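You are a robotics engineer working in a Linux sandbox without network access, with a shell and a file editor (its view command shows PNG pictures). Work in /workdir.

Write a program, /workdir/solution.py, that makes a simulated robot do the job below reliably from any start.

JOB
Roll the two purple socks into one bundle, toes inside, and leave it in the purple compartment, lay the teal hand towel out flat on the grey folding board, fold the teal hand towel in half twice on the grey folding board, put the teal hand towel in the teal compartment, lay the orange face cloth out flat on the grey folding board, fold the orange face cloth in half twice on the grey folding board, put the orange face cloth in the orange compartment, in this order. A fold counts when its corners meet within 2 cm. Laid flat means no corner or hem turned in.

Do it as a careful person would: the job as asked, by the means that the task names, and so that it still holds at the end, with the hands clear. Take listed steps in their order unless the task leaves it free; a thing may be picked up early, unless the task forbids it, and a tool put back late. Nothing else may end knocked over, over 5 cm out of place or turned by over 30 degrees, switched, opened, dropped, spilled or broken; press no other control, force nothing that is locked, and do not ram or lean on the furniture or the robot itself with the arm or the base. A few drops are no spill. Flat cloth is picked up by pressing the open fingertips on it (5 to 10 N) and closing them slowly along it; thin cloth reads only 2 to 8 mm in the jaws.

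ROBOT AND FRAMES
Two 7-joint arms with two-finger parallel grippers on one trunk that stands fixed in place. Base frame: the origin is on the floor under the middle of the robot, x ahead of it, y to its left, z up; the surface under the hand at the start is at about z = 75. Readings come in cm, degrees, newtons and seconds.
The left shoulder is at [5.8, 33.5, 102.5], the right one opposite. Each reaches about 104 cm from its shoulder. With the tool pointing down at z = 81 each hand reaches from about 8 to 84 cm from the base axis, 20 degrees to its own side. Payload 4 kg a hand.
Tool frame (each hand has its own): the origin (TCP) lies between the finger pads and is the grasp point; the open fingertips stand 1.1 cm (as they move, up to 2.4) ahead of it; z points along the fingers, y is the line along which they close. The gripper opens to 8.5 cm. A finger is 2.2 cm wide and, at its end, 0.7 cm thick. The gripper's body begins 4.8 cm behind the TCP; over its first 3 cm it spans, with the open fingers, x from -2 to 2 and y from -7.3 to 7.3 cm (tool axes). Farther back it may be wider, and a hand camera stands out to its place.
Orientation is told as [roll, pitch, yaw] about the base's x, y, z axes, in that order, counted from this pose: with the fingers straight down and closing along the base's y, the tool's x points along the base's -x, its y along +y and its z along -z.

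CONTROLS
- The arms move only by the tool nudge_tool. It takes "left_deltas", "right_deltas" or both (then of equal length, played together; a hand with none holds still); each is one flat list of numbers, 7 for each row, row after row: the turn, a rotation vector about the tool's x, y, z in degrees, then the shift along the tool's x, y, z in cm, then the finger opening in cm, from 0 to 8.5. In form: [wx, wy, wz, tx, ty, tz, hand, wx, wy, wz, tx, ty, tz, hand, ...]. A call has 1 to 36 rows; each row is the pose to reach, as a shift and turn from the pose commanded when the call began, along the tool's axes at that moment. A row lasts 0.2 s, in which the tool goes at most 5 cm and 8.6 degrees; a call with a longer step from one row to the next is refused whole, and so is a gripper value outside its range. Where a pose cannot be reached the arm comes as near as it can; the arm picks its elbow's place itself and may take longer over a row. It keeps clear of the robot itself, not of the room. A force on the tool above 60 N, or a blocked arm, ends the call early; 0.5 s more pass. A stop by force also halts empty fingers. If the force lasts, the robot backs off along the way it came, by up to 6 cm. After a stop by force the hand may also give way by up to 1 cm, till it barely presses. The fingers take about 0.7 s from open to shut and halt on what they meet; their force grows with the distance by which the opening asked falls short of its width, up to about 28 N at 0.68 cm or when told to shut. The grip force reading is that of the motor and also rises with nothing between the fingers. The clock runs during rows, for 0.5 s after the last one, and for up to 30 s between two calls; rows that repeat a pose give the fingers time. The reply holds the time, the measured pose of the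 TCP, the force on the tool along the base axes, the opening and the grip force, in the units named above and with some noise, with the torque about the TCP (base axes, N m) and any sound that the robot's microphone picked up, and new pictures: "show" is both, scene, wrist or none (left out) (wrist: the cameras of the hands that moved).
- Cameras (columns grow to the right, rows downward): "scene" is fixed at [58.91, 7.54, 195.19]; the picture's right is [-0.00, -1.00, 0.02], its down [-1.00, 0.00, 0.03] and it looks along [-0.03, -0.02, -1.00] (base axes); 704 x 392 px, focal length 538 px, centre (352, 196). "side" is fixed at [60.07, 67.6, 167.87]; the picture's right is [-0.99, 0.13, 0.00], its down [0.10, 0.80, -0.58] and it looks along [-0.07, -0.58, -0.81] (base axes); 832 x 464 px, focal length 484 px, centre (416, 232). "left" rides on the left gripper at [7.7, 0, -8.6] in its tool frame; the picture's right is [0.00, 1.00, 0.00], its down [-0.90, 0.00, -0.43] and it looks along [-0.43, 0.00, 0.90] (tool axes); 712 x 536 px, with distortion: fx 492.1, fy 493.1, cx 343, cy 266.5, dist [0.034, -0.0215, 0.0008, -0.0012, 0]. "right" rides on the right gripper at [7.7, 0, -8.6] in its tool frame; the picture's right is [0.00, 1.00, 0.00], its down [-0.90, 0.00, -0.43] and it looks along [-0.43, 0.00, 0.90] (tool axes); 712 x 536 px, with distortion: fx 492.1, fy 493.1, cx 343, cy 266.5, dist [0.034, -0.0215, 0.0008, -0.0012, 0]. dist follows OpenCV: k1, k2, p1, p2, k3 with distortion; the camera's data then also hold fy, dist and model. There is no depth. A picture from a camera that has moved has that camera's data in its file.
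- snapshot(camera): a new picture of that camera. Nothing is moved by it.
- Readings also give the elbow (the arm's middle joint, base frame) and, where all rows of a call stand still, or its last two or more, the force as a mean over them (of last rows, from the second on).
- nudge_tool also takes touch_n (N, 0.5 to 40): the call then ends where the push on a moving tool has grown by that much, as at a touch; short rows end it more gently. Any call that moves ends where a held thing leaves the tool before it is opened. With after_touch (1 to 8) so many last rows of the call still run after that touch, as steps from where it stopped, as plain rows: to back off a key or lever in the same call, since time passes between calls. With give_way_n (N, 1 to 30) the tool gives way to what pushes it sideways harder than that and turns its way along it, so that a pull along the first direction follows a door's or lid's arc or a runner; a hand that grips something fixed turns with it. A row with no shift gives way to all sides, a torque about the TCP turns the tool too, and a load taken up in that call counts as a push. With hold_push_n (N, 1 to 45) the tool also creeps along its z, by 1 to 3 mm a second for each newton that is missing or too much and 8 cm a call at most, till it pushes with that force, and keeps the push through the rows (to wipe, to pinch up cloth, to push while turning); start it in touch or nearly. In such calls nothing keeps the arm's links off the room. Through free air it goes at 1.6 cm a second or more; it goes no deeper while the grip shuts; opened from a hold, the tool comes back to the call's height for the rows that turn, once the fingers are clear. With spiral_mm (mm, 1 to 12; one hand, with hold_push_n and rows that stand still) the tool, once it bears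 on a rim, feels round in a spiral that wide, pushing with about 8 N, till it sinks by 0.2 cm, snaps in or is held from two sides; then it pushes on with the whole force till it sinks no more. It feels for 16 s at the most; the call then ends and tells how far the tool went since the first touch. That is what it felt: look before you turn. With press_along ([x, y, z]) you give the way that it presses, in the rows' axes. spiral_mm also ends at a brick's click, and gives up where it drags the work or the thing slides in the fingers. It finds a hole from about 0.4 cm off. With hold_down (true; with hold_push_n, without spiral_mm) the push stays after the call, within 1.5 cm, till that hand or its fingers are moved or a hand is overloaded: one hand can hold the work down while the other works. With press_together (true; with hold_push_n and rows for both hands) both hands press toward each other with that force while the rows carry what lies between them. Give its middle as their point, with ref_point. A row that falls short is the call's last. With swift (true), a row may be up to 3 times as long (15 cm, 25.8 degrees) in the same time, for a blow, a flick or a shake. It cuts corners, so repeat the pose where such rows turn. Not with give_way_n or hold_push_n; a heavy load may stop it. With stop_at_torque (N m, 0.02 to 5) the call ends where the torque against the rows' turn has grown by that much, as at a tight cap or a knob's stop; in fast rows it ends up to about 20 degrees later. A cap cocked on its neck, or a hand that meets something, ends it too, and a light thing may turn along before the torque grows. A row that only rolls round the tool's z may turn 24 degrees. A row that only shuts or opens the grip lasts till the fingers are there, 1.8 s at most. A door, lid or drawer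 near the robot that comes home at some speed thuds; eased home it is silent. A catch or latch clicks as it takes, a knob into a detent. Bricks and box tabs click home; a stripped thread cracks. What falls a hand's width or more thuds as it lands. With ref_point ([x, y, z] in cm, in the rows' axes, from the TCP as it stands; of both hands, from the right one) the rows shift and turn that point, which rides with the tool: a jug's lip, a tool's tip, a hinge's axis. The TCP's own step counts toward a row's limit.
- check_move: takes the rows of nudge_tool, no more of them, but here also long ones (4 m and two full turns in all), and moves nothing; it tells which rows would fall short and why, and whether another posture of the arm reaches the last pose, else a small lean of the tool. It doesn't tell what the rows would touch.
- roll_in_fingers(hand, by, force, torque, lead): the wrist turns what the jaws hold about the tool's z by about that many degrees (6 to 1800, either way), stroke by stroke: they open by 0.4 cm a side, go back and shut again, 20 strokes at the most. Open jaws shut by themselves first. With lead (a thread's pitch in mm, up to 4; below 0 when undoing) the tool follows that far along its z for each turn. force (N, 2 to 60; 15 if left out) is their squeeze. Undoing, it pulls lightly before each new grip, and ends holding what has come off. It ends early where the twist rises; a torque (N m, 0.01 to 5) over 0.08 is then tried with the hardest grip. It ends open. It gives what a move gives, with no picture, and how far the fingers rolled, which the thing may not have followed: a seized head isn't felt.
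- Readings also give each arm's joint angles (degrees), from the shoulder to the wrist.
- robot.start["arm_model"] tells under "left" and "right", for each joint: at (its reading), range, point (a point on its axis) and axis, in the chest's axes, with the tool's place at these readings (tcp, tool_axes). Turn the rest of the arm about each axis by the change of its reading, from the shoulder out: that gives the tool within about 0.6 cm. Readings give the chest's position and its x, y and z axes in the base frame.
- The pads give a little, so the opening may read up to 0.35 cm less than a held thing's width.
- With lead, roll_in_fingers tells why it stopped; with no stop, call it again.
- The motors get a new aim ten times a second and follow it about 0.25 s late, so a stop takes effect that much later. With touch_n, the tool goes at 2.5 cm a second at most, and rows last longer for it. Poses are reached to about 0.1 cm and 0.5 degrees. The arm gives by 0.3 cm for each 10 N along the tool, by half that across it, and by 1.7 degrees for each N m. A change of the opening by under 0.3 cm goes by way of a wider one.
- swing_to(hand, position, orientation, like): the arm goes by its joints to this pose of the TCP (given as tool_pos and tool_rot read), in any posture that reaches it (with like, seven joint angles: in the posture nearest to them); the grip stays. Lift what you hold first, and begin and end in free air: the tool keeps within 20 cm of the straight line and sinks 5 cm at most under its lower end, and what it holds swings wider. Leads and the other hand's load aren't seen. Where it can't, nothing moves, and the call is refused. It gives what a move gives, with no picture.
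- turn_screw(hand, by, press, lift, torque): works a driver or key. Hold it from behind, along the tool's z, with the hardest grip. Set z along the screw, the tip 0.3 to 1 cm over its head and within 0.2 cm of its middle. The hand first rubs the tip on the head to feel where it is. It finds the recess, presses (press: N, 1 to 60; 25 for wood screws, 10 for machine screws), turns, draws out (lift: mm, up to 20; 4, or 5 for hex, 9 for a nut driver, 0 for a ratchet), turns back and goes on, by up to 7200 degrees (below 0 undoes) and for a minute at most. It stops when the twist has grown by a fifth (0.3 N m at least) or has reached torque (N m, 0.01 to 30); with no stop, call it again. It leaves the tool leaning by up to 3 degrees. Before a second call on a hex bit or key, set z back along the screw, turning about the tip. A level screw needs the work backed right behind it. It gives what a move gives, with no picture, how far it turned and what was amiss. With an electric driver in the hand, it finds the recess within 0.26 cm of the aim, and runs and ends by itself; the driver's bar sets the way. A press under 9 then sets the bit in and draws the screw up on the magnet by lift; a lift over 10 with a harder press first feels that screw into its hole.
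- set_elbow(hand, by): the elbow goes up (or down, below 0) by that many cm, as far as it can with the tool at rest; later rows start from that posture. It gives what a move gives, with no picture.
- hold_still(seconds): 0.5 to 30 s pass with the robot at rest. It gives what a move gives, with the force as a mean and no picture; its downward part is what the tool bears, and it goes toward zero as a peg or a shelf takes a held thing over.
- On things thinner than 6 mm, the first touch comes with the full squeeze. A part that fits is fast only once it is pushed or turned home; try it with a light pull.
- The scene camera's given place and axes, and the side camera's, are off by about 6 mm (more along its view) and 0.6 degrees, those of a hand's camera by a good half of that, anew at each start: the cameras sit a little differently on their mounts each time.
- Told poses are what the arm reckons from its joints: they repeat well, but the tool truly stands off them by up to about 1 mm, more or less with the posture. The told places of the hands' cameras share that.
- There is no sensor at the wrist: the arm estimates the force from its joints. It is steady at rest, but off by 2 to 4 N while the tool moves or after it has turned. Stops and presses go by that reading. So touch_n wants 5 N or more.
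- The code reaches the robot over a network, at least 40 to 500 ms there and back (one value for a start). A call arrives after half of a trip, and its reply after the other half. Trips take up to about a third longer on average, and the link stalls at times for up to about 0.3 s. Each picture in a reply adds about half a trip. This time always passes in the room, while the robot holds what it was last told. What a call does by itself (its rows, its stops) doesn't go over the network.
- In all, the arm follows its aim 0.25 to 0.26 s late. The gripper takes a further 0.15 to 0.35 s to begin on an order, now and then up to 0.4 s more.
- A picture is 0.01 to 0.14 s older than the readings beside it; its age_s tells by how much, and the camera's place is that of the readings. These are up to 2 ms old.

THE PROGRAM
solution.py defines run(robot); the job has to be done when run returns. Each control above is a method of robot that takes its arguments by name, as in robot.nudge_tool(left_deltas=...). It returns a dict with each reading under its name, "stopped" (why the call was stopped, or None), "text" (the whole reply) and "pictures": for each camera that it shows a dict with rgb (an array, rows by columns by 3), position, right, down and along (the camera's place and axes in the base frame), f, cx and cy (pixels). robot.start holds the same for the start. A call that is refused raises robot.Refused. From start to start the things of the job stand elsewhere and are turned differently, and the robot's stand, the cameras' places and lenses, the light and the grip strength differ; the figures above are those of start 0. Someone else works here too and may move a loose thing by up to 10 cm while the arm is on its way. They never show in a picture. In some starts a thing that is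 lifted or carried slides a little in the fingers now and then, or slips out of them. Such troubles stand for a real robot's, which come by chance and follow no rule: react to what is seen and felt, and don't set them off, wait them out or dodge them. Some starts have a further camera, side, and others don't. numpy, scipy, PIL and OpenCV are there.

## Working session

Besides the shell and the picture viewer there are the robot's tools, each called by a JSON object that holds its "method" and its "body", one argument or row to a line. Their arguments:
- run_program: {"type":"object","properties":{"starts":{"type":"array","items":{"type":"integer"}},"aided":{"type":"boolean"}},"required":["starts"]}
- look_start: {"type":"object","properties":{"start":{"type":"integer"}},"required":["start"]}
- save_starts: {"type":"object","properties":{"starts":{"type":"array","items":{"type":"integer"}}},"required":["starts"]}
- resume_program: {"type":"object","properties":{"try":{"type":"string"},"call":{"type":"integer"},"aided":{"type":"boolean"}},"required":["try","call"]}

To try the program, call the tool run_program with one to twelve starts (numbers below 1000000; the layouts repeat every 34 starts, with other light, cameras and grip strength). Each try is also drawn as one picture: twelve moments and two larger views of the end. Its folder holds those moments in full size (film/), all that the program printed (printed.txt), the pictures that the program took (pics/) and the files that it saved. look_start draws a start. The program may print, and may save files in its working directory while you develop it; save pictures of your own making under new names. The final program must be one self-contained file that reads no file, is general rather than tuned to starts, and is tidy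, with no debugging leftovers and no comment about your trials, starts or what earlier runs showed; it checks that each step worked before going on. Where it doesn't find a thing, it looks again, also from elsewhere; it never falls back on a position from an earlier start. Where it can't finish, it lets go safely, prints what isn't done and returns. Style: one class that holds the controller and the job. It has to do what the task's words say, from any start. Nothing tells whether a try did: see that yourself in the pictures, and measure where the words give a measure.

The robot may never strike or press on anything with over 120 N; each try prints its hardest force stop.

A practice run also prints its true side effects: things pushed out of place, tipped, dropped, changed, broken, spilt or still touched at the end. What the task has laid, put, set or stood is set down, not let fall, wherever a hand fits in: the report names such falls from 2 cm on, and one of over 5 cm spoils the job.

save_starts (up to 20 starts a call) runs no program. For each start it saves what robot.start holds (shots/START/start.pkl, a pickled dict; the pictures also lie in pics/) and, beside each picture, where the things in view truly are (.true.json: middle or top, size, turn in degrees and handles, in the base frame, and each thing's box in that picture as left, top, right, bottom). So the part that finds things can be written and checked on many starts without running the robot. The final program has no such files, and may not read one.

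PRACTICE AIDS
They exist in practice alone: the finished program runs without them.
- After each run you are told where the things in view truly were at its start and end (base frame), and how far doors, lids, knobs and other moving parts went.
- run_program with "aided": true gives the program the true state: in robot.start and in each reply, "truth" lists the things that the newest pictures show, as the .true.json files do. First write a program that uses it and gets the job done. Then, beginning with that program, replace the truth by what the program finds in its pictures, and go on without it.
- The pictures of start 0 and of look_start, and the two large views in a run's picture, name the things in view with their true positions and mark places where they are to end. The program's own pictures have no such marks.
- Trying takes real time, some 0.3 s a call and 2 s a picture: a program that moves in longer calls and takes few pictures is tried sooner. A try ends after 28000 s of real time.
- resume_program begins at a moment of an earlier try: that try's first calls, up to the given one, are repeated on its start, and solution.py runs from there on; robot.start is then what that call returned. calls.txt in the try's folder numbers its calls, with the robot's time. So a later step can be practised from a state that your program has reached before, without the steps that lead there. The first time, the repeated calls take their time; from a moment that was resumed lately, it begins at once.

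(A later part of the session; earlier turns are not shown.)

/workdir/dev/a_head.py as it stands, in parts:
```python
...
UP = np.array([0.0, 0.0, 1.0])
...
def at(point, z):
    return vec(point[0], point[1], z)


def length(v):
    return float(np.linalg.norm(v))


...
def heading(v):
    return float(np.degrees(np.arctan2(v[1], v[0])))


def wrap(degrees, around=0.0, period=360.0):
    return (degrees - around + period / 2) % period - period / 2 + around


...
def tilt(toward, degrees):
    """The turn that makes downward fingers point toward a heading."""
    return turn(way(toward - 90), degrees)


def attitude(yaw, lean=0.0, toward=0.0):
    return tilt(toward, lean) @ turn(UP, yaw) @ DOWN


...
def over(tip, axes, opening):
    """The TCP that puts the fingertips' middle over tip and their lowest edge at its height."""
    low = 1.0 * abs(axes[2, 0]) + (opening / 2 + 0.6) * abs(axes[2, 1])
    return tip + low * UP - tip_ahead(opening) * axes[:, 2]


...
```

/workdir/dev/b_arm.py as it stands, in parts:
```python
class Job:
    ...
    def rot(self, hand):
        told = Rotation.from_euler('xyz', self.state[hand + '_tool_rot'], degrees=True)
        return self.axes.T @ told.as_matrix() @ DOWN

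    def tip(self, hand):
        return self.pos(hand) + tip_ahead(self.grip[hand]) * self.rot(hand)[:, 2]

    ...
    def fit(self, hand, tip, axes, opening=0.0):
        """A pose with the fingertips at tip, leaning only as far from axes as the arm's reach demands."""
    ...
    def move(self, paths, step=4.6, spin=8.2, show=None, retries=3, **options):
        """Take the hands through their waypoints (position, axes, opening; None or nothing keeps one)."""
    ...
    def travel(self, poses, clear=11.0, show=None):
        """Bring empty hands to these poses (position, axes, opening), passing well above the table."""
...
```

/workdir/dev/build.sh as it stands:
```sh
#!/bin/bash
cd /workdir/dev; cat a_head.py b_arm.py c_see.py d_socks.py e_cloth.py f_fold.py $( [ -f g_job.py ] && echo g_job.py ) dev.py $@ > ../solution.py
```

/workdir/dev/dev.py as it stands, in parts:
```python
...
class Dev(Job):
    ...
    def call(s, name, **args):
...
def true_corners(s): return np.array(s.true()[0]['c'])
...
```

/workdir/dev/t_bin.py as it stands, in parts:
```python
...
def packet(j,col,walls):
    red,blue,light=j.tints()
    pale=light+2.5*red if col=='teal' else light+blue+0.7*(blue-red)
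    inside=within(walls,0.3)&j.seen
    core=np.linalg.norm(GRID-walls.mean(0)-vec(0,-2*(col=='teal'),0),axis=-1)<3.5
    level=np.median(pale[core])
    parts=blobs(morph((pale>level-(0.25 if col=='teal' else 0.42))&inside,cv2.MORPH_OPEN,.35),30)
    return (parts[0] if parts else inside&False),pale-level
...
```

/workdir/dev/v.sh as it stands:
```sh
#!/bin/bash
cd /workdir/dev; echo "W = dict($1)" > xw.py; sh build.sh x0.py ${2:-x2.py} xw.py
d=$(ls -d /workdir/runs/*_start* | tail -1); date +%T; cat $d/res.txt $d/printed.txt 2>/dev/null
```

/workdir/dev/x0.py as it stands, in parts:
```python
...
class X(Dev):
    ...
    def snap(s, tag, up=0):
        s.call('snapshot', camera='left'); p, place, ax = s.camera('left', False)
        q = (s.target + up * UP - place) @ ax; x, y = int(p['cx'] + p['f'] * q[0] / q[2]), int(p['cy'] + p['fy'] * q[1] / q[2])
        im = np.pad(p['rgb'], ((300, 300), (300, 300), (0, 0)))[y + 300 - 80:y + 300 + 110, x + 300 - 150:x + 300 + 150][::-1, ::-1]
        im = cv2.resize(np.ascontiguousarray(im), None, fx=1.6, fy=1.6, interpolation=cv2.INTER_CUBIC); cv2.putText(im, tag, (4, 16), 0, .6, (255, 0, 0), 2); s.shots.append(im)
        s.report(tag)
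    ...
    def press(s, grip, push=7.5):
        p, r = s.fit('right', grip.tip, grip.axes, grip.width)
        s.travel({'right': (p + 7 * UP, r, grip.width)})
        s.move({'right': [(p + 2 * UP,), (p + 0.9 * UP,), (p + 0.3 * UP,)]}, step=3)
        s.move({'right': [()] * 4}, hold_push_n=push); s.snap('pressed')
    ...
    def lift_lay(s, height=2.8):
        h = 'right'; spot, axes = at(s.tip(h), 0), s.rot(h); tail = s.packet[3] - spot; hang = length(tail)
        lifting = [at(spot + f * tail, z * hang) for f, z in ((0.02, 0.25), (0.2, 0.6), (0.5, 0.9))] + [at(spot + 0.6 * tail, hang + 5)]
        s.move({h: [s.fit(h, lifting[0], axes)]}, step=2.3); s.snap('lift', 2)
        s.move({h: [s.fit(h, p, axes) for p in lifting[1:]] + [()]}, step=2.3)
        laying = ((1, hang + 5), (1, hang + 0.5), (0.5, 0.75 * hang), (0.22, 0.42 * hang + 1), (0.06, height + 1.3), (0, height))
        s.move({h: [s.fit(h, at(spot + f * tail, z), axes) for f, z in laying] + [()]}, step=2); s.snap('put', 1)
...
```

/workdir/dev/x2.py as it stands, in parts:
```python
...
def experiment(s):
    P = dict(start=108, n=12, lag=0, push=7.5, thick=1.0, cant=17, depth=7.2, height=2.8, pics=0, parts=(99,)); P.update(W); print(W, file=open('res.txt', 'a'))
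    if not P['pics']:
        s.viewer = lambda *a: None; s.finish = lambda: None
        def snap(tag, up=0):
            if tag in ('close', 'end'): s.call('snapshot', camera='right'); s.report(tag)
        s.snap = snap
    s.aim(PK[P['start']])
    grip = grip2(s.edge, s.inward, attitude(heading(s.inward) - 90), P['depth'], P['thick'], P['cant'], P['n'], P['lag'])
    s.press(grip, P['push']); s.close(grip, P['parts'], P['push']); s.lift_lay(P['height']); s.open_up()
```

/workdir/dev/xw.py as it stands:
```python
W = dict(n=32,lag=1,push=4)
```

{"method": "resume_program", "body": {
  "try": "016_start108",
  "call": 72,
  "aided": true
}}

```text
start 108: the program ran to its end; ended at 225 s after 13 calls; force stops 0; side effects: none; picture: runs/021_start108/film.png
truly, at the start (base frame, cm): purple compartment top [43.9, -50.0, 75.5], turned -90.0 degrees; purple sock middle [49.7, 1.7, 76.5], its own corners (two of the hem, then the upper outer ends) [[36.5, -12.2, 76.8], [57.6, -2.5, 76.3], [58.6, 19.9, 76.4], [50.5, 19.9, 76.7]], the middle of its top edge [47.6, 0.3, 76.4], 100% lying open; purple sock middle [62.5, -4.3, 76.5], its own corners (two of the hem, then the upper outer ends) [[49.3, -18.2, 76.8], [70.4, -8.5, 76.3], [71.4, 13.9, 76.4], [63.3, 13.9, 76.7]], the middle of its top edge [60.4, -5.7, 76.4], 100% lying open; teal hand towel middle [62.5, 34.1, 77.1], its own corners [[50.6, 42.9, 76.2], [53.9, 25.1, 75.7], [68.8, 25.3, 79.9], [70.7, 43.5, 77.6]], 36% lying open; grey folding board top [53.5, -1.2, 76.2], turned -90.0 degrees; teal compartment top [61.1, -41.5, 75.5], turned -90.0 degrees; orange face cloth middle [43.9, 33.6, 77.0], its own corners [[48.6, 41.6, 81.5], [37.7, 42.5, 76.6], [39.1, 28.3, 80.9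], [49.4, 25.0, 75.7]], 45% lying open; orange compartment top [43.9, -34.3, 75.5], turned -90.0 degrees; cream wash tray middle [54.0, 34.1, 76.7], turned -88.0 degrees; grey folding board middle [53.5, -1.2, 75.6], turned -90.0 degrees; wooden linen sorter middle [52.5, -41.5, 76.6], turned -90.0 degrees
truly, at the end (base frame, cm): purple compartment top [43.9, -50.0, 75.5], turned -90.0 degrees; purple sock middle [50.5, 65.8, 80.6], its own corners (two of the hem, then the upper outer ends) [[48.5, 59.5, 76.2], [54.8, 70.9, 77.1], [45.1, 72.0, 79.3], [45.3, 65.1, 79.7]], the middle of its top edge [53.2, 63.8, 80.8], 38% lying open; purple sock middle [40.6, -72.3, 77.6], its own corners (two of the hem, then the upper outer ends) [[29.8, -69.9, 75.1], [40.4, -78.3, 77.6], [46.5, -69.0, 77.6], [41.5, -67.5, 77.1]], the middle of its top edge [42.9, -71.5, 79.7], 42% lying open; teal hand towel middle [44.6, -10.8, 77.4], its own corners [[36.9, -18.4, 77.9], [37.7, -19.8, 77.5], [37.9, -19.6, 77.0], [38.1, -19.1, 76.5]], 27% lying open; grey folding board top [53.5, -1.2, 76.2], turned -90.0 degrees; teal compartment top [61.1, -41.5, 75.5], turned -90.0 degrees; orange face cloth middle [44.3, 33.6, 76.9], its own corners [[51.3, 42.0, 81.0], [37.7, 42.5, 76.5], [39.0, 28.3, 80.8], [49.4, 25.0, 75.6]], 50% lying open; orange compartment top [43.9, -34.3, 75.5], turned -90.0 degrees; grey folding board middle [53.5, -1.2, 75.6], turned -90.0 degrees; cream wash tray middle [54.0, 34.1, 76.7], turned -88.0 degrees; wooden linen sorter middle [52.5, -41.5, 76.6], turned -90.0 degrees; folded grey t-shirt middle [42.1, 70.0, 78.1], turned -89.0 degrees; folded grey t-shirt middle [41.6, 69.4, 76.0], turned -91.0 degrees
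```

```bash
/workdir/dev/v.sh "n=32,lag=1,push=4"
```

```text
20:33:32
{'n': 32, 'lag': 1, 'push': 14}
close    tip in 7.0 z 0.7 o 1.44 F [-3 -2 13] | in  6.0  6.2  6.0  4.8 | side -0.2 -0.1 -0.1 -0.1 | z  1.0  1.5  2.0  4.0 | gap 1.17
end      tip in 2.5 z 9.8 o 5.26 F [ 1 -1 -1] | in  1.0  0.8  0.6  0.2 | side  0.1 -0.3  0.2  0.7 | z  0.3  0.8  1.3  1.7 | gap 1.61
```

```bash
/workdir/dev/v.sh "n=33,lag=2,push=10,thick=0.8,cant=8" > /dev/null
```

```text
(no output)
```

{"method": "resume_program", "body": {
  "try": "016_start108",
  "call": 72,
  "aided": true
}}

```text
start 108: the program ran to its end; ended at 225 s after 13 calls; force stops 0; side effects: none; picture: runs/022_start108/film.png
truly, at the start (base frame, cm): purple compartment top [43.9, -50.0, 75.5], turned -90.0 degrees; purple sock middle [49.7, 1.7, 76.5], its own corners (two of the hem, then the upper outer ends) [[36.5, -12.2, 76.8], [57.6, -2.5, 76.3], [58.6, 19.9, 76.4], [50.5, 19.9, 76.7]], the middle of its top edge [47.6, 0.3, 76.4], 100% lying open; purple sock middle [62.5, -4.3, 76.5], its own corners (two of the hem, then the upper outer ends) [[49.3, -18.2, 76.8], [70.4, -8.5, 76.3], [71.4, 13.9, 76.4], [63.3, 13.9, 76.7]], the middle of its top edge [60.4, -5.7, 76.4], 100% lying open; teal hand towel middle [62.5, 34.1, 77.1], its own corners [[50.6, 42.9, 76.2], [53.9, 25.1, 75.7], [68.8, 25.3, 79.9], [70.7, 43.5, 77.6]], 36% lying open; grey folding board top [53.5, -1.2, 76.2], turned -90.0 degrees; teal compartment top [61.1, -41.5, 75.5], turned -90.0 degrees; orange face cloth middle [43.9, 33.6, 77.0], its own corners [[48.6, 41.6, 81.5], [37.7, 42.5, 76.6], [39.1, 28.3, 80.9], [49.4, 25.0, 75.7]], 45% lying open; orange compartment top [43.9, -34.3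, 75.5], turned -90.0 degrees; cream wash tray middle [54.0, 34.1, 76.7], turned -88.0 degrees; grey folding board middle [53.5, -1.2, 75.6], turned -90.0 degrees; wooden linen sorter middle [52.5, -41.5, 76.6], turned -90.0 degrees
truly, at the end (base frame, cm): purple compartment top [43.9, -50.0, 75.5], turned -90.0 degrees; purple sock middle [50.5, 65.8, 80.6], its own corners (two of the hem, then the upper outer ends) [[48.5, 59.5, 76.2], [54.8, 70.9, 77.1], [45.1, 72.0, 79.3], [45.3, 65.1, 79.7]], the middle of its top edge [53.2, 63.8, 80.8], 38% lying open; purple sock middle [40.6, -72.3, 77.6], its own corners (two of the hem, then the upper outer ends) [[29.8, -69.9, 75.1], [40.4, -78.3, 77.6], [46.5, -69.0, 77.6], [41.5, -67.5, 77.1]], the middle of its top edge [42.9, -71.5, 79.7], 42% lying open; teal hand towel middle [44.5, -10.9, 77.4], its own corners [[36.8, -18.7, 78.0], [37.5, -20.0, 77.4], [37.8, -19.8, 76.9], [38.1, -19.0, 76.5]], 27% lying open; grey folding board top [53.5, -1.2, 76.2], turned -90.0 degrees; teal compartment top [61.1, -41.5, 75.5], turned -90.0 degrees; orange face cloth middle [44.3, 33.6, 76.9], its own corners [[51.3, 42.0, 81.0], [37.7, 42.5, 76.5], [39.0, 28.3, 80.8], [49.4, 25.0, 75.6]], 50% lying open; orange compartment top [43.9, -34.3, 75.5], turned -90.0 degrees; grey folding board middle [53.5, -1.2, 75.6], turned -90.0 degrees; cream wash tray middle [54.0, 34.1, 76.7], turned -88.0 degrees; wooden linen sorter middle [52.5, -41.5, 76.6], turned -90.0 degrees; folded grey t-shirt middle [42.1, 70.0, 78.1], turned -89.0 degrees; folded grey t-shirt middle [41.6, 69.4, 76.0], turned -91.0 degrees
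```

```bash
/workdir/dev/v.sh "n=32,lag=1,push=10,height=1.6"
```

```text
20:37:01
{'n': 33, 'lag': 2, 'push': 10, 'thick': 0.8, 'cant': 8}
close    tip in 6.8 z 0.9 o 1.44 F [-3 -2 10] | in  6.0  6.2  6.0  5.1 | side -0.2 -0.1 -0.1  0.5 | z  1.3  1.7  2.2  5.6 | gap 1.64
end      tip in 2.2 z 9.7 o 5.26 F [ 1  1 -2] | in  1.1  0.6  0.3 -0.0 | side  0.1 -0.4  0.2  0.6 | z  0.3  0.7  1.2  1.8 | gap 1.49
```

{"method": "resume_program", "body": {
  "try": "016_start108",
  "call": 72,
  "aided": true
}}

```text
start 108: the program ran to its end; ended at 225 s after 13 calls; force stops 0; side effects: none; picture: runs/023_start108/film.png
truly, at the start (base frame, cm): purple compartment top [43.9, -50.0, 75.5], turned -90.0 degrees; purple sock middle [49.7, 1.7, 76.5], its own corners (two of the hem, then the upper outer ends) [[36.5, -12.2, 76.8], [57.6, -2.5, 76.3], [58.6, 19.9, 76.4], [50.5, 19.9, 76.7]], the middle of its top edge [47.6, 0.3, 76.4], 100% lying open; purple sock middle [62.5, -4.3, 76.5], its own corners (two of the hem, then the upper outer ends) [[49.3, -18.2, 76.8], [70.4, -8.5, 76.3], [71.4, 13.9, 76.4], [63.3, 13.9, 76.7]], the middle of its top edge [60.4, -5.7, 76.4], 100% lying open; teal hand towel middle [62.5, 34.1, 77.1], its own corners [[50.6, 42.9, 76.2], [53.9, 25.1, 75.7], [68.8, 25.3, 79.9], [70.7, 43.5, 77.6]], 36% lying open; grey folding board top [53.5, -1.2, 76.2], turned -90.0 degrees; teal compartment top [61.1, -41.5, 75.5], turned -90.0 degrees; orange face cloth middle [43.9, 33.6, 77.0], its own corners [[48.6, 41.6, 81.5], [37.7, 42.5, 76.6], [39.1, 28.3, 80.9], [49.4, 25.0, 75.7]], 45% lying open; orange compartment top [43.9, -34.3, 75.5], turned -90.0 degrees; cream wash tray middle [54.0, 34.1,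 76.7], turned -88.0 degrees; grey folding board middle [53.5, -1.2, 75.6], turned -90.0 degrees; wooden linen sorter middle [52.5, -41.5, 76.6], turned -90.0 degrees
truly, at the end (base frame, cm): purple compartment top [43.9, -50.0, 75.5], turned -90.0 degrees; purple sock middle [50.5, 65.8, 80.6], its own corners (two of the hem, then the upper outer ends) [[48.5, 59.5, 76.2], [54.8, 70.9, 77.1], [45.1, 72.0, 79.3], [45.3, 65.1, 79.7]], the middle of its top edge [53.2, 63.8, 80.8], 38% lying open; purple sock middle [40.6, -72.3, 77.6], its own corners (two of the hem, then the upper outer ends) [[29.8, -69.9, 75.1], [40.4, -78.3, 77.6], [46.5, -69.0, 77.6], [41.5, -67.5, 77.1]], the middle of its top edge [42.9, -71.5, 79.7], 42% lying open; teal hand towel middle [44.7, -10.6, 77.4], its own corners [[37.4, -18.6, 77.8], [38.4, -19.8, 77.4], [38.7, -19.4, 76.9], [38.9, -18.9, 76.5]], 26% lying open; grey folding board top [53.5, -1.2, 76.2], turned -90.0 degrees; teal compartment top [61.1, -41.5, 75.5], turned -90.0 degrees; orange face cloth middle [44.3, 33.6, 76.9], its own corners [[51.3, 42.0, 81.0], [37.7, 42.5, 76.5], [39.0, 28.3, 80.8], [49.4, 25.0, 75.6]], 50% lying open; orange compartment top [43.9, -34.3, 75.5], turned -90.0 degrees; grey folding board middle [53.5, -1.2, 75.6], turned -90.0 degrees; cream wash tray middle [54.0, 34.1, 76.7], turned -88.0 degrees; wooden linen sorter middle [52.5, -41.5, 76.6], turned -90.0 degrees; folded grey t-shirt middle [42.1, 70.0, 78.1], turned -89.0 degrees; folded grey t-shirt middle [41.6, 69.4, 76.0], turned -91.0 degrees
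```

```bash
/workdir/dev/v.sh "start=105,n=32,lag=1,push=10,pics=1"
```

```text
20:39:59
{'n': 32, 'lag': 1, 'push': 10, 'height': 1.6}
close    tip in 7.0 z 0.8 o 1.37 F [-2 -2  9] | in  6.0  6.2  6.0  4.4 | side -0.2 -0.1 -0.1  0.4 | z  1.0  1.5  2.0  5.2 | gap 1.87
end      tip in 2.4 z 8.7 o 5.29 F [ 2 -1 -1] | in  1.7  1.5  1.1  0.5 | side -0.3 -0.7 -0.3  0.2 | z  0.3  0.7  1.2  1.6 | gap 1.56
```

{"method": "resume_program", "body": {
  "try": "016_start105",
  "call": 87,
  "aided": true
}}

```text
start 105: the program ran to its end; ended at 303 s after 23 calls; force stops 0; side effects: none; picture: runs/024_start105/film.png
truly, at the start (base frame, cm): purple compartment top [48.9, -50.0, 75.5], turned -90.0 degrees; purple sock middle [54.7, 1.7, 76.5], its own corners (two of the hem, then the upper outer ends) [[41.5, -12.2, 76.8], [62.6, -2.5, 76.3], [63.6, 19.9, 76.4], [55.5, 19.9, 76.7]], the middle of its top edge [52.6, 0.3, 76.4], 100% lying open; purple sock middle [67.5, -4.3, 76.5], its own corners (two of the hem, then the upper outer ends) [[54.3, -18.2, 76.8], [75.4, -8.5, 76.3], [76.4, 13.9, 76.4], [68.3, 13.9, 76.7]], the middle of its top edge [65.4, -5.7, 76.4], 100% lying open; teal hand towel middle [67.1, 35.2, 77.1], its own corners [[55.5, 44.2, 76.2], [58.4, 26.4, 75.7], [73.3, 26.3, 79.9], [75.6, 44.4, 77.6]], 35% lying open; grey folding board top [58.5, -1.2, 76.2], turned -90.0 degrees; teal compartment top [66.1, -41.5, 75.5], turned -90.0 degrees; orange face cloth middle [48.6, 35.1, 77.0], its own corners [[53.4, 43.0, 81.5], [42.5, 44.1, 76.6], [43.6, 29.8, 80.9], [53.9, 26.4, 75.7]], 44% lying open; orange compartment top [48.9, -34.3, 75.5], turned -90.0 degrees; grey folding board middle [58.5, -1.2, 75.6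], turned -90.0 degrees; cream wash tray middle [58.7, 35.3, 76.7], turned -89.0 degrees; wooden linen sorter middle [57.5, -41.5, 76.6], turned -90.0 degrees
truly, at the end (base frame, cm): purple compartment top [48.9, -50.0, 75.5], turned -90.0 degrees; purple sock middle [57.8, 65.0, 79.2], its own corners (two of the hem, then the upper outer ends) [[54.6, 59.4, 76.6], [59.7, 69.7, 75.7], [54.0, 71.9, 79.7], [53.4, 65.9, 82.5]], the middle of its top edge [57.6, 61.9, 80.1], 37% lying open; purple sock middle [44.9, -72.8, 77.7], its own corners (two of the hem, then the upper outer ends) [[35.5, -69.3, 75.2], [42.5, -78.9, 77.7], [51.5, -69.5, 77.2], [46.7, -67.9, 77.1]], the middle of its top edge [46.9, -72.4, 79.7], 46% lying open; teal hand towel middle [50.5, -10.9, 77.8], its own corners [[42.9, -19.6, 78.0], [44.4, -20.8, 77.3], [44.4, -19.9, 76.8], [46.1, -19.0, 76.5]], 26% lying open; grey folding board top [58.5, -1.2, 76.2], turned -90.0 degrees; teal compartment top [66.1, -41.5, 75.5], turned -90.0 degrees; orange face cloth middle [48.9, 35.0, 76.9], its own corners [[56.3, 43.3, 80.9], [42.5, 44.1, 76.5], [43.6, 29.8, 80.8], [53.9, 26.3, 75.6]], 49% lying open; orange compartment top [48.9, -34.3, 75.5], turned -90.0 degrees; grey folding board middle [58.5, -1.2, 75.6], turned -90.0 degrees; wooden linen sorter middle [57.5, -41.5, 76.6], turned -90.0 degrees
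```

```bash
/workdir/dev/v.sh "start=105,n=32,lag=1,push=16"
```

```text
20:54:43
{'start': 105, 'n': 32, 'lag': 1, 'push': 10, 'pics': 1}
pressed  tip in 3.4 z 0.5 o 8.29 F [1 0 8] | in  0.0  0.0  0.1  0.4 | side  0.0  0.0 -0.1 -0.1 | z  0.3  1.2  1.3  3.3 | gap 1.93
close    tip in 6.9 z 0.8 o 1.15 F [-2  0 10] | in  5.0  6.1  6.2  4.7 | side -0.1 -0.1 -0.0 -0.1 | z  0.8  1.7  1.9  6.2 | gap 1.99
lift     tip in 7.2 z 3.9 o 1.12 F [0 0 1] | in  5.4  6.4  6.5  4.7 | side  0.2  0.1  0.2  0.1 | z  3.8  4.7  4.9  9.1 | gap 2.12
put      tip in 7.0 z 3.0 o 1.12 F [ 0  0 -1] | in  5.2  6.2  6.2  4.7 | side -0.2 -0.2 -0.1 -0.2 | z  3.0  3.9  4.1  8.5 | gap 2.00
opened   tip in 4.9 z 3.8 o 5.25 F [ 0 -1  1] | in  2.1  1.4  2.4  1.4 | side -0.4 -0.5 -0.1  0.8 | z  0.3  1.1  4.2  4.6 | gap 3.10
swept    tip in 2.3 z 3.8 o 5.25 F [-1  1  2] | in  2.1  1.4  1.0  0.3 | side -0.4 -0.5 -0.3 -0.1 | z  0.3  0.6  1.1  1.8 | gap 3.26
end      tip in 2.3 z 9.9 o 5.25 F [ 0 -1 -1] | in  2.1  1.4  1.0  0.3 | side -0.4 -0.5 -0.3 -0.1 | z  0.3  0.6  1.1  1.8 | gap 3.26
```

View /workdir/runs/024_start105/sheet.jpg

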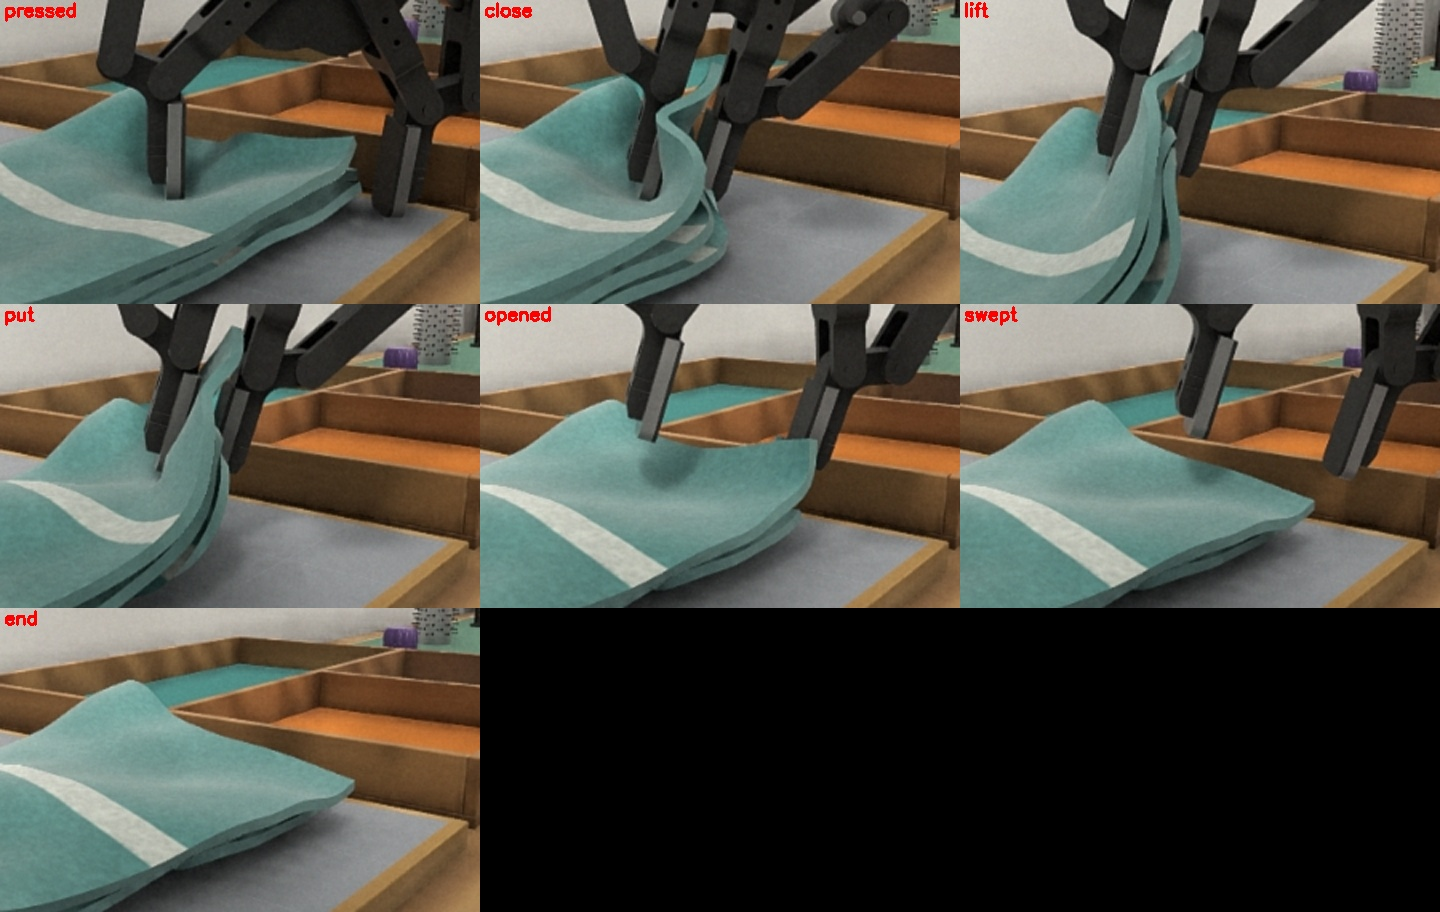

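```bash
cd /workdir/dev; python - <<'E'
s=open('x2.py').read()
s=s.replace("parts=(99,))","parts=(99,), pre=0, prez=1.55)")
s=s.replace("""    s.press(grip, P['push']); s.close""","""    if P['pre']:
        w = grip.width; cant = np.degrees(np.arcsin((P['prez'] - 0.15) / (w + 0.7))); up = attitude(heading(s.inward) - 90)
        p, r = s.fit('right', at(grip.tip, 0.15), tilt(heading(s.inward), cant) @ up, w); d = P['pre'] * s.inward
        s.travel({'right': (p + 7 * UP, r, w)}); grip = grip._replace(tip=grip.tip + d); q, rq = s.fit('right', grip.tip, grip.axes, w)
        s.move({'right': [(p + 2 * UP,), (p + 0.9 * UP,), (p + 0.3 * UP,), (p,), ()] + [(p + k / 8 * d,) for k in range(1, 9)] + [((p + d + q) / 2, tilt(heading(s.inward), (cant + 6) / 2) @ up), (q + 0.2 * UP, rq)]}, step=3)
        s.move({'right': [()] * 4}, hold_push_n=P['push']); s.snap('close')
    else: s.press(grip, P['push'])
    s.close""")
open('x2.py','w').write(s)
E
./v.sh "start=105,n=32,lag=1,push=16" >/dev/null
```

```text
(no output)
```

{"method": "resume_program", "body": {
  "try": "016_start105",
  "call": 87,
  "aided": true
}}

```text
start 105: the program ran to its end; ended at 285 s after 13 calls; force stops 0; side effects: none; picture: runs/025_start105/film.png
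truly, at the start (base frame, cm): purple compartment top [48.9, -50.0, 75.5], turned -90.0 degrees; purple sock middle [54.7, 1.7, 76.5], its own corners (two of the hem, then the upper outer ends) [[41.5, -12.2, 76.8], [62.6, -2.5, 76.3], [63.6, 19.9, 76.4], [55.5, 19.9, 76.7]], the middle of its top edge [52.6, 0.3, 76.4], 100% lying open; purple sock middle [67.5, -4.3, 76.5], its own corners (two of the hem, then the upper outer ends) [[54.3, -18.2, 76.8], [75.4, -8.5, 76.3], [76.4, 13.9, 76.4], [68.3, 13.9, 76.7]], the middle of its top edge [65.4, -5.7, 76.4], 100% lying open; teal hand towel middle [67.1, 35.2, 77.1], its own corners [[55.5, 44.2, 76.2], [58.4, 26.4, 75.7], [73.3, 26.3, 79.9], [75.6, 44.4, 77.6]], 35% lying open; grey folding board top [58.5, -1.2, 76.2], turned -90.0 degrees; teal compartment top [66.1, -41.5, 75.5], turned -90.0 degrees; orange face cloth middle [48.6, 35.1, 77.0], its own corners [[53.4, 43.0, 81.5], [42.5, 44.1, 76.6], [43.6, 29.8, 80.9], [53.9, 26.4, 75.7]], 44% lying open; orange compartment top [48.9, -34.3, 75.5], turned -90.0 degrees; grey folding board middle [58.5, -1.2, 75.6], turned -90.0 degrees; cream wash tray middle [58.7, 35.3, 76.7], turned -89.0 degrees; wooden linen sorter middle [57.5, -41.5, 76.6], turned -90.0 degrees
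truly, at the end (base frame, cm): purple compartment top [48.9, -50.0, 75.5], turned -90.0 degrees; purple sock middle [57.8, 65.0, 79.2], its own corners (two of the hem, then the upper outer ends) [[54.6, 59.4, 76.6], [59.7, 69.7, 75.7], [54.0, 71.9, 79.7], [53.4, 65.9, 82.5]], the middle of its top edge [57.6, 61.9, 80.1], 37% lying open; purple sock middle [44.9, -72.8, 77.7], its own corners (two of the hem, then the upper outer ends) [[35.5, -69.3, 75.2], [42.5, -78.9, 77.7], [51.5, -69.5, 77.2], [46.7, -67.9, 77.1]], the middle of its top edge [46.9, -72.4, 79.7], 46% lying open; teal hand towel middle [50.6, -10.7, 77.7], its own corners [[43.1, -19.7, 77.7], [44.7, -20.7, 77.0], [44.6, -19.4, 76.7], [46.4, -18.8, 76.5]], 26% lying open; grey folding board top [58.5, -1.2, 76.2], turned -90.0 degrees; teal compartment top [66.1, -41.5, 75.5], turned -90.0 degrees; orange face cloth middle [48.9, 35.0, 76.9], its own corners [[56.3, 43.3, 80.9], [42.5, 44.1, 76.5], [43.6, 29.8, 80.8], [53.9, 26.3, 75.6]], 49% lying open; orange compartment top [48.9, -34.3, 75.5], turned -90.0 degrees; grey folding board middle [58.5, -1.2, 75.6], turned -90.0 degrees; cream wash tray middle [58.7, 35.3, 76.7], turned -89.0 degrees; wooden linen sorter middle [57.5, -41.5, 76.6], turned -90.0 degrees; folded grey t-shirt middle [47.1, 70.0, 78.1], turned -89.0 degrees; folded grey t-shirt middle [46.6, 69.4, 76.0], turned -91.0 degrees
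```

```bash
/workdir/dev/v.sh "start=105,n=32,lag=1,push=10,pre=1.8,depth=7.4"
```

```text
20:59:02
{'start': 105, 'n': 32, 'lag': 1, 'push': 16}
close    tip in 7.1 z 0.7 o 1.28 F [-3 -3 16] | in  5.2  6.2  6.3  4.8 | side -0.1 -0.0 -0.0 -0.3 | z  0.6  1.6  1.7  6.1 | gap 1.84
end      tip in 2.5 z 9.8 o 5.25 F [ 0  0 -2] | in  2.4  1.9  1.3  0.4 | side -0.5 -0.3 -0.4 -0.3 | z  0.3  0.5  0.8  1.5 | gap 3.42
```

{"method": "resume_program", "body": {
  "try": "016_start105",
  "call": 87,
  "aided": true
}}

```text
start 105: the program ran to its end; ended at 286 s after 14 calls; force stops 0; side effects: none; picture: runs/026_start105/film.png
truly, at the start (base frame, cm): purple compartment top [48.9, -50.0, 75.5], turned -90.0 degrees; purple sock middle [54.7, 1.7, 76.5], its own corners (two of the hem, then the upper outer ends) [[41.5, -12.2, 76.8], [62.6, -2.5, 76.3], [63.6, 19.9, 76.4], [55.5, 19.9, 76.7]], the middle of its top edge [52.6, 0.3, 76.4], 100% lying open; purple sock middle [67.5, -4.3, 76.5], its own corners (two of the hem, then the upper outer ends) [[54.3, -18.2, 76.8], [75.4, -8.5, 76.3], [76.4, 13.9, 76.4], [68.3, 13.9, 76.7]], the middle of its top edge [65.4, -5.7, 76.4], 100% lying open; teal hand towel middle [67.1, 35.2, 77.1], its own corners [[55.5, 44.2, 76.2], [58.4, 26.4, 75.7], [73.3, 26.3, 79.9], [75.6, 44.4, 77.6]], 35% lying open; grey folding board top [58.5, -1.2, 76.2], turned -90.0 degrees; teal compartment top [66.1, -41.5, 75.5], turned -90.0 degrees; orange face cloth middle [48.6, 35.1, 77.0], its own corners [[53.4, 43.0, 81.5], [42.5, 44.1, 76.6], [43.6, 29.8, 80.9], [53.9, 26.4, 75.7]], 44% lying open; orange compartment top [48.9, -34.3, 75.5], turned -90.0 degrees; grey folding board middle [58.5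, -1.2, 75.6], turned -90.0 degrees; cream wash tray middle [58.7, 35.3, 76.7], turned -89.0 degrees; wooden linen sorter middle [57.5, -41.5, 76.6], turned -90.0 degrees
truly, at the end (base frame, cm): purple compartment top [48.9, -50.0, 75.5], turned -90.0 degrees; purple sock middle [57.8, 65.0, 79.2], its own corners (two of the hem, then the upper outer ends) [[54.6, 59.4, 76.6], [59.7, 69.7, 75.7], [54.0, 71.9, 79.7], [53.4, 65.9, 82.5]], the middle of its top edge [57.6, 61.9, 80.1], 37% lying open; purple sock middle [44.9, -72.8, 77.7], its own corners (two of the hem, then the upper outer ends) [[35.5, -69.3, 75.2], [42.5, -78.9, 77.7], [51.5, -69.5, 77.2], [46.7, -67.9, 77.1]], the middle of its top edge [46.9, -72.4, 79.7], 46% lying open; teal hand towel middle [50.7, -10.5, 77.5], its own corners [[42.4, -17.8, 78.4], [44.2, -19.6, 77.2], [44.5, -19.3, 76.7], [45.4, -18.4, 76.5]], 27% lying open; grey folding board top [58.5, -1.2, 76.2], turned -90.0 degrees; teal compartment top [66.1, -41.5, 75.5], turned -90.0 degrees; orange face cloth middle [48.9, 35.0, 76.9], its own corners [[56.3, 43.3, 80.9], [42.5, 44.1, 76.5], [43.6, 29.8, 80.8], [53.9, 26.3, 75.6]], 49% lying open; orange compartment top [48.9, -34.3, 75.5], turned -90.0 degrees; grey folding board middle [58.5, -1.2, 75.6], turned -90.0 degrees; cream wash tray middle [58.7, 35.3, 76.7], turned -89.0 degrees; wooden linen sorter middle [57.5, -41.5, 76.6], turned -90.0 degrees; folded grey t-shirt middle [47.1, 70.0, 78.1], turned -89.0 degrees; folded grey t-shirt middle [46.6, 69.4, 76.0], turned -91.0 degrees
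```

```bash
/workdir/dev/v.sh "start=105,n=32,lag=1,push=10,pre=3,prez=3.4,depth=7.4"
```

```text
21:01:40
{'start': 105, 'n': 32, 'lag': 1, 'push': 10, 'pre': 1.8, 'depth': 7.4}
close    tip in 5.3 z 0.6 o 8.35 F [ 2 -1  7] | in  0.0  1.2  1.4  1.5 | side  0.0 -0.0 -0.1 -0.3 | z  0.1  1.0  1.1  3.8 | gap 1.66
close    tip in 8.9 z 0.7 o 1.44 F [-3 -2  9] | in  6.9  8.0  8.1  6.9 | side  0.1  0.0 -0.0  2.5 | z  0.6  1.4  1.7  5.0 | gap 4.36
end      tip in 4.3 z 9.7 o 5.25 F [1 1 1] | in  2.0  1.9  1.7  1.2 | side  0.5 -0.2  0.8  1.5 | z  0.3  0.5  1.0  2.2 | gap 3.06
```

{"method": "resume_program", "body": {
  "try": "016_start105",
  "call": 87,
  "aided": true
}}

```text
start 105: the program ran to its end; ended at 288 s after 14 calls; force stops 0; side effects: none; picture: runs/027_start105/film.png
truly, at the start (base frame, cm): purple compartment top [48.9, -50.0, 75.5], turned -90.0 degrees; purple sock middle [54.7, 1.7, 76.5], its own corners (two of the hem, then the upper outer ends) [[41.5, -12.2, 76.8], [62.6, -2.5, 76.3], [63.6, 19.9, 76.4], [55.5, 19.9, 76.7]], the middle of its top edge [52.6, 0.3, 76.4], 100% lying open; purple sock middle [67.5, -4.3, 76.5], its own corners (two of the hem, then the upper outer ends) [[54.3, -18.2, 76.8], [75.4, -8.5, 76.3], [76.4, 13.9, 76.4], [68.3, 13.9, 76.7]], the middle of its top edge [65.4, -5.7, 76.4], 100% lying open; teal hand towel middle [67.1, 35.2, 77.1], its own corners [[55.5, 44.2, 76.2], [58.4, 26.4, 75.7], [73.3, 26.3, 79.9], [75.6, 44.4, 77.6]], 35% lying open; grey folding board top [58.5, -1.2, 76.2], turned -90.0 degrees; teal compartment top [66.1, -41.5, 75.5], turned -90.0 degrees; orange face cloth middle [48.6, 35.1, 77.0], its own corners [[53.4, 43.0, 81.5], [42.5, 44.1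, 76.6], [43.6, 29.8, 80.9], [53.9, 26.4, 75.7]], 44% lying open; orange compartment top [48.9, -34.3, 75.5], turned -90.0 degrees; grey folding board middle [58.5, -1.2, 75.6], turned -90.0 degrees; cream wash tray middle [58.7, 35.3, 76.7], turned -89.0 degrees; wooden linen sorter middle [57.5, -41.5, 76.6], turned -90.0 degrees
truly, at the end (base frame, cm): purple compartment top [48.9, -50.0, 75.5], turned -90.0 degrees; purple sock middle [57.8, 65.0, 79.2], its own corners (two of the hem, then the upper outer ends) [[54.6, 59.4, 76.6], [59.7, 69.7, 75.7], [54.0, 71.9, 79.7], [53.4, 65.9, 82.5]], the middle of its top edge [57.6, 61.9, 80.1], 37% lying open; purple sock middle [44.9, -72.8, 77.7], its own corners (two of the hem, then the upper outer ends) [[35.5, -69.3, 75.2], [42.5, -78.9, 77.7], [51.5, -69.5, 77.2], [46.7, -67.9, 77.1]], the middle of its top edge [46.9, -72.4, 79.7], 46% lying open; teal hand towel middle [49.8, -10.7, 77.6], its own corners [[42.1, -18.9, 77.4], [44.1, -20.1, 77.5], [44.6, -18.9, 77.2], [46.9, -15.0, 76.5]], 27% lying open; grey folding board top [58.5, -1.2, 76.2], turned -90.0 degrees; teal compartment top [66.1, -41.5, 75.5], turned -90.0 degrees; orange face cloth middle [48.9, 35.0, 76.9], its own corners [[56.3, 43.3, 80.9], [42.5, 44.1, 76.5], [43.6, 29.8, 80.8], [53.9, 26.3, 75.6]], 49% lying open; orange compartment top [48.9, -34.3, 75.5], turned -90.0 degrees; grey folding board middle [58.5, -1.2, 75.6], turned -90.0 degrees; cream wash tray middle [58.7, 35.3, 76.7], turned -89.0 degrees; wooden linen sorter middle [57.5, -41.5, 76.6], turned -90.0 degrees; folded grey t-shirt middle [47.1, 70.0, 78.1], turned -89.0 degrees; folded grey t-shirt middle [46.6, 69.4, 76.0], turned -91.0 degrees
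```

```bash
/workdir/dev/v.sh "start=105"
```

```text
21:04:09
{'start': 105, 'n': 32, 'lag': 1, 'push': 10, 'pre': 3, 'prez': 3.4, 'depth': 7.4}
close    tip in 6.3 z 0.6 o 8.48 F [ 0 -1  8] | in  0.6  2.2  2.3  0.7 | side  0.2  0.3  0.1  1.1 | z  0.1  1.1  1.2  3.1 | gap 2.95
close    tip in 9.9 z 0.8 o 1.54 F [-1 -2 10] | in  7.6  9.1  9.1  6.3 | side  0.2  0.1  0.1  0.6 | z  0.2  1.3  1.5  3.6 | gap 3.30
end      tip in 5.4 z 9.7 o 5.18 F [0 0 0] | in  5.4  2.3  1.3  0.2 | side  1.9  0.1  0.5  0.9 | z  0.3  1.0  1.3  1.2 | gap 6.18
```

```bash
cd /workdir/dev; python - <<'E'
s=open('x2.py').read()
s=s.replace("pre=0, prez=1.55)","pre=0, prez=1.55, after=[])")
s+='''    for kind, beyond, *more in P['after']: globals()[kind](s, beyond, *more)
def vpush(s, beyond, w=2.2, lean=0):
    h, inward = 'right', s.inward; c = true_corners(s) * [1, 1, 0]; m = c.mean(0); d = (c - m) @ inward
    axes = tilt(heading(inward), lean) @ attitude(wrap(heading(inward), -150, 180)); off = (w / 2 - 1.1) * inward
    a, b = (s.fit(h, at(m + k * inward + off, 0.12), axes, w)[0] for k in (d.min() - 1.5, d.max() + beyond))
    s.travel({h: (a + 6 * UP, axes, w)})
    s.move({h: [(a + 1.5 * UP,), (a + 0.4 * UP,), (a,), ()]}, step=3); s.move({h: [(b,), (), (), ()]}, step=0.35); s.snap('pushed')
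    s.move({h: [(b - 2.5 * inward,)]}, step=0.5); s.move({h: [(b - 3.5 * inward + 6 * UP,), (), ()]}, step=3); s.snap('end')
'''
s=s.replace("if tag in ('close', 'end')","if tag in ('close', 'end', 'pushed')")
open('x2.py','w').write(s)
s=open('x0.py').read()
s=s.replace("        s.call('snapshot', camera='left'); p, place","        if tag in ('pressed', 'lift', 'put', 'opened', 'swept', 'close'): return\n        s.call('snapshot', camera='left'); p, place")
open('x0.py','w').write(s)
E
./v.sh "start=105,n=32,lag=1,push=8,pics=1,after=[('vpush',0.3),('vpush',1.5)]" >/dev/null
```

```text
(no output)
```

{"method": "resume_program", "body": {
  "try": "016_start105",
  "call": 87,
  "aided": true
}}

```text
start 105: the program ran to its end; ended at 326 s after 31 calls; force stops 0; side effects: none; picture: runs/028_start105/film.png
truly, at the start (base frame, cm): purple compartment top [48.9, -50.0, 75.5], turned -90.0 degrees; purple sock middle [54.7, 1.7, 76.5], its own corners (two of the hem, then the upper outer ends) [[41.5, -12.2, 76.8], [62.6, -2.5, 76.3], [63.6, 19.9, 76.4], [55.5, 19.9, 76.7]], the middle of its top edge [52.6, 0.3, 76.4], 100% lying open; purple sock middle [67.5, -4.3, 76.5], its own corners (two of the hem, then the upper outer ends) [[54.3, -18.2, 76.8], [75.4, -8.5, 76.3], [76.4, 13.9, 76.4], [68.3, 13.9, 76.7]], the middle of its top edge [65.4, -5.7, 76.4], 100% lying open; teal hand towel middle [67.1, 35.2, 77.1], its own corners [[55.5, 44.2, 76.2], [58.4, 26.4, 75.7], [73.3, 26.3, 79.9], [75.6, 44.4, 77.6]], 35% lying open; grey folding board top [58.5, -1.2, 76.2], turned -90.0 degrees; teal compartment top [66.1, -41.5, 75.5], turned -90.0 degrees; orange face cloth middle [48.6, 35.1, 77.0], its own corners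 [[53.4, 43.0, 81.5], [42.5, 44.1, 76.6], [43.6, 29.8, 80.9], [53.9, 26.4, 75.7]], 44% lying open; orange compartment top [48.9, -34.3, 75.5], turned -90.0 degrees; grey folding board middle [58.5, -1.2, 75.6], turned -90.0 degrees; cream wash tray middle [58.7, 35.3, 76.7], turned -89.0 degrees; wooden linen sorter middle [57.5, -41.5, 76.6], turned -90.0 degrees
truly, at the end (base frame, cm): purple compartment top [48.9, -50.0, 75.5], turned -90.0 degrees; purple sock middle [57.8, 65.0, 79.2], its own corners (two of the hem, then the upper outer ends) [[54.6, 59.4, 76.6], [59.7, 69.7, 75.7], [54.0, 71.9, 79.7], [53.4, 65.9, 82.5]], the middle of its top edge [57.6, 61.9, 80.1], 37% lying open; purple sock middle [44.9, -72.8, 77.7], its own corners (two of the hem, then the upper outer ends) [[35.5, -69.3, 75.2], [42.5, -78.9, 77.7], [51.5, -69.5, 77.2], [46.7, -67.9, 77.1]], the middle of its top edge [46.9, -72.4, 79.7], 46% lying open; teal hand towel middle [51.0, -10.5, 77.9], its own corners [[46.6, -16.7, 76.5], [49.6, -16.9, 76.4], [49.4, -15.7, 76.5], [50.0, -15.5, 76.7]], 24% lying open; grey folding board top [58.5, -1.2, 76.2], turned -90.0 degrees; teal compartment top [66.1, -41.5, 75.5], turned -90.0 degrees; orange face cloth middle [48.9, 35.0, 76.9], its own corners [[56.3, 43.3, 80.9], [42.5, 44.1, 76.5], [43.6, 29.8, 80.8], [53.9, 26.3, 75.6]], 49% lying open; orange compartment top [48.9, -34.3, 75.5], turned -90.0 degrees; grey folding board middle [58.5, -1.2, 75.6], turned -90.0 degrees; wooden linen sorter middle [57.5, -41.5, 76.6], turned -90.0 degrees
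```

```bash
/workdir/dev/v.sh "start=105"; cp $(ls -d /workdir/runs/*_start* | tail -1)/sheet.jpg /workdir/pics/m.jpg
```

```text
21:09:05
{'start': 105, 'n': 32, 'lag': 1, 'push': 8, 'pics': 1, 'after': [('vpush', 0.3), ('vpush', 1.5)]}
end      tip in 2.2 z 9.8 o 5.18 F [0 0 0] | in  1.8  1.1  0.6 -0.1 | side -0.2 -0.4 -0.2 -0.0 | z  0.3  0.5  1.0  1.5 | gap 3.40
pushed   tip in 3.6 z 0.2 o 2.21 F [ 3 -2  0] | in  4.0  4.0  4.8  4.6 | side -0.3 -0.4 -0.3 -0.1 | z  0.2  0.3  0.8  1.6 | gap 2.00
end      tip in 0.1 z 6.1 o 2.21 F [ 1 -3  1] | in  3.2  2.8  2.4  1.0 | side -0.5 -0.7 -0.8 -0.7 | z  0.2  0.3  0.3  0.6 | gap 3.42
pushed   tip in 6.1 z 0.1 o 2.21 F [ 2 -3  0] | in  7.4  8.0  7.5  7.2 | side -0.6 -0.9 -0.9 -0.7 | z  0.3  0.3  0.3  0.6 | gap 1.98
end      tip in 2.7 z 6.2 o 2.21 F [ 0 -3  0] | in  7.3  8.0  7.5  5.0 | side -0.6 -0.9 -1.0 -0.6 | z  0.5  0.3  0.2  0.3 | gap 3.61
```

View /workdir/pics/m.jpg

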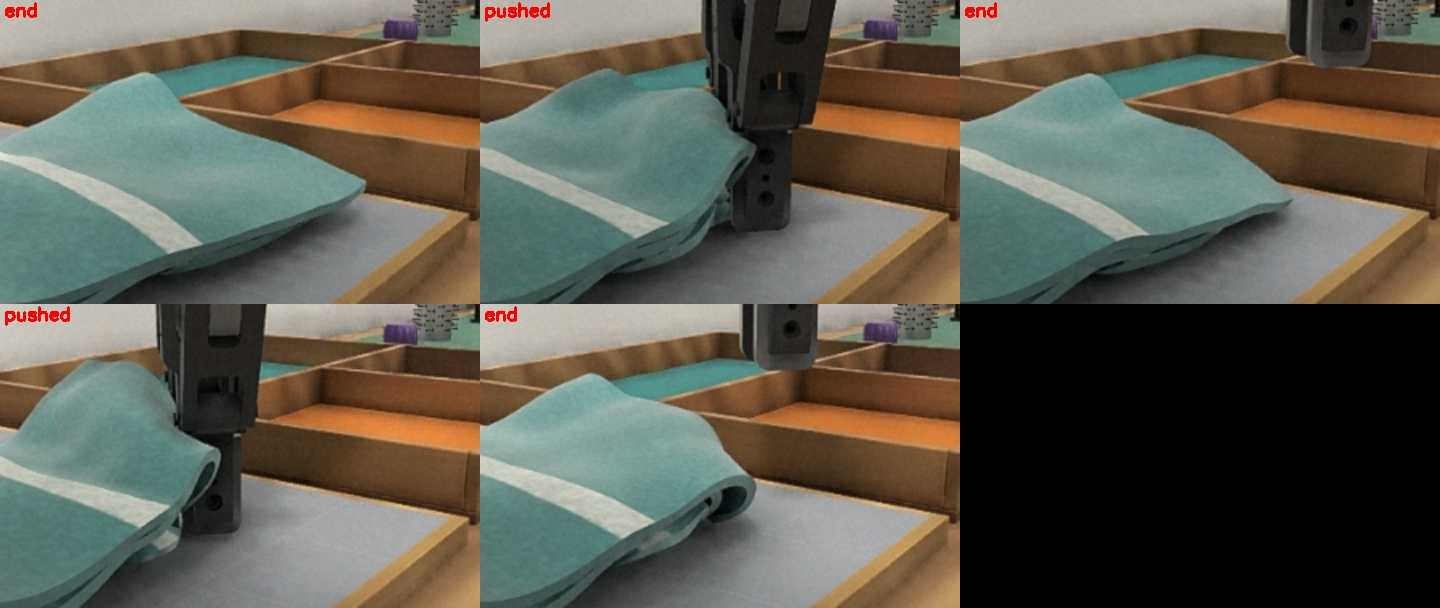

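```bash
cd /workdir/dev; python - <<'E'
s=open('x2.py').read()
s=s.replace("after=[])","after=[], hang=0, last=0)")
s=s.replace("s.lift_lay(P['height'])","lift_lay(s, P)")
s+='''def lift_lay(s, P):
    h, height = 'right', P['height']; spot, axes = at(s.tip(h), 0), s.rot(h); tail = s.packet[3] - spot; hang = length(tail)
    T = lambda a: tilt(heading(s.inward), -a) @ axes; a, b = P['hang'], P['last']
    pose = lambda f, z, a: (over(at(spot + f * tail, z), T(a), 0), T(a))
    s.move({h: [pose(0.02, 0.25 * hang, 0), pose(0.2, 0.6 * hang, 0.5 * a), pose(0.5, 0.9 * hang, a), pose(0.6, hang + 5, a), ()]}, step=2.3)
    s.move({h: [pose(*k) for k in ((1, hang + 5, a), (1, hang + 0.5, a), (0.5, 0.75 * hang, a), (0.22, 0.42 * hang + 1, a), (0.06, height + 1.3, (a + b) / 2), (0, height, b))] + [()]}, step=2)
'''
open('x2.py','w').write(s)
E
./v.sh "start=105,n=32,lag=1,push=8,hang=45,last=10" >/dev/null
```

```text
(no output)
```

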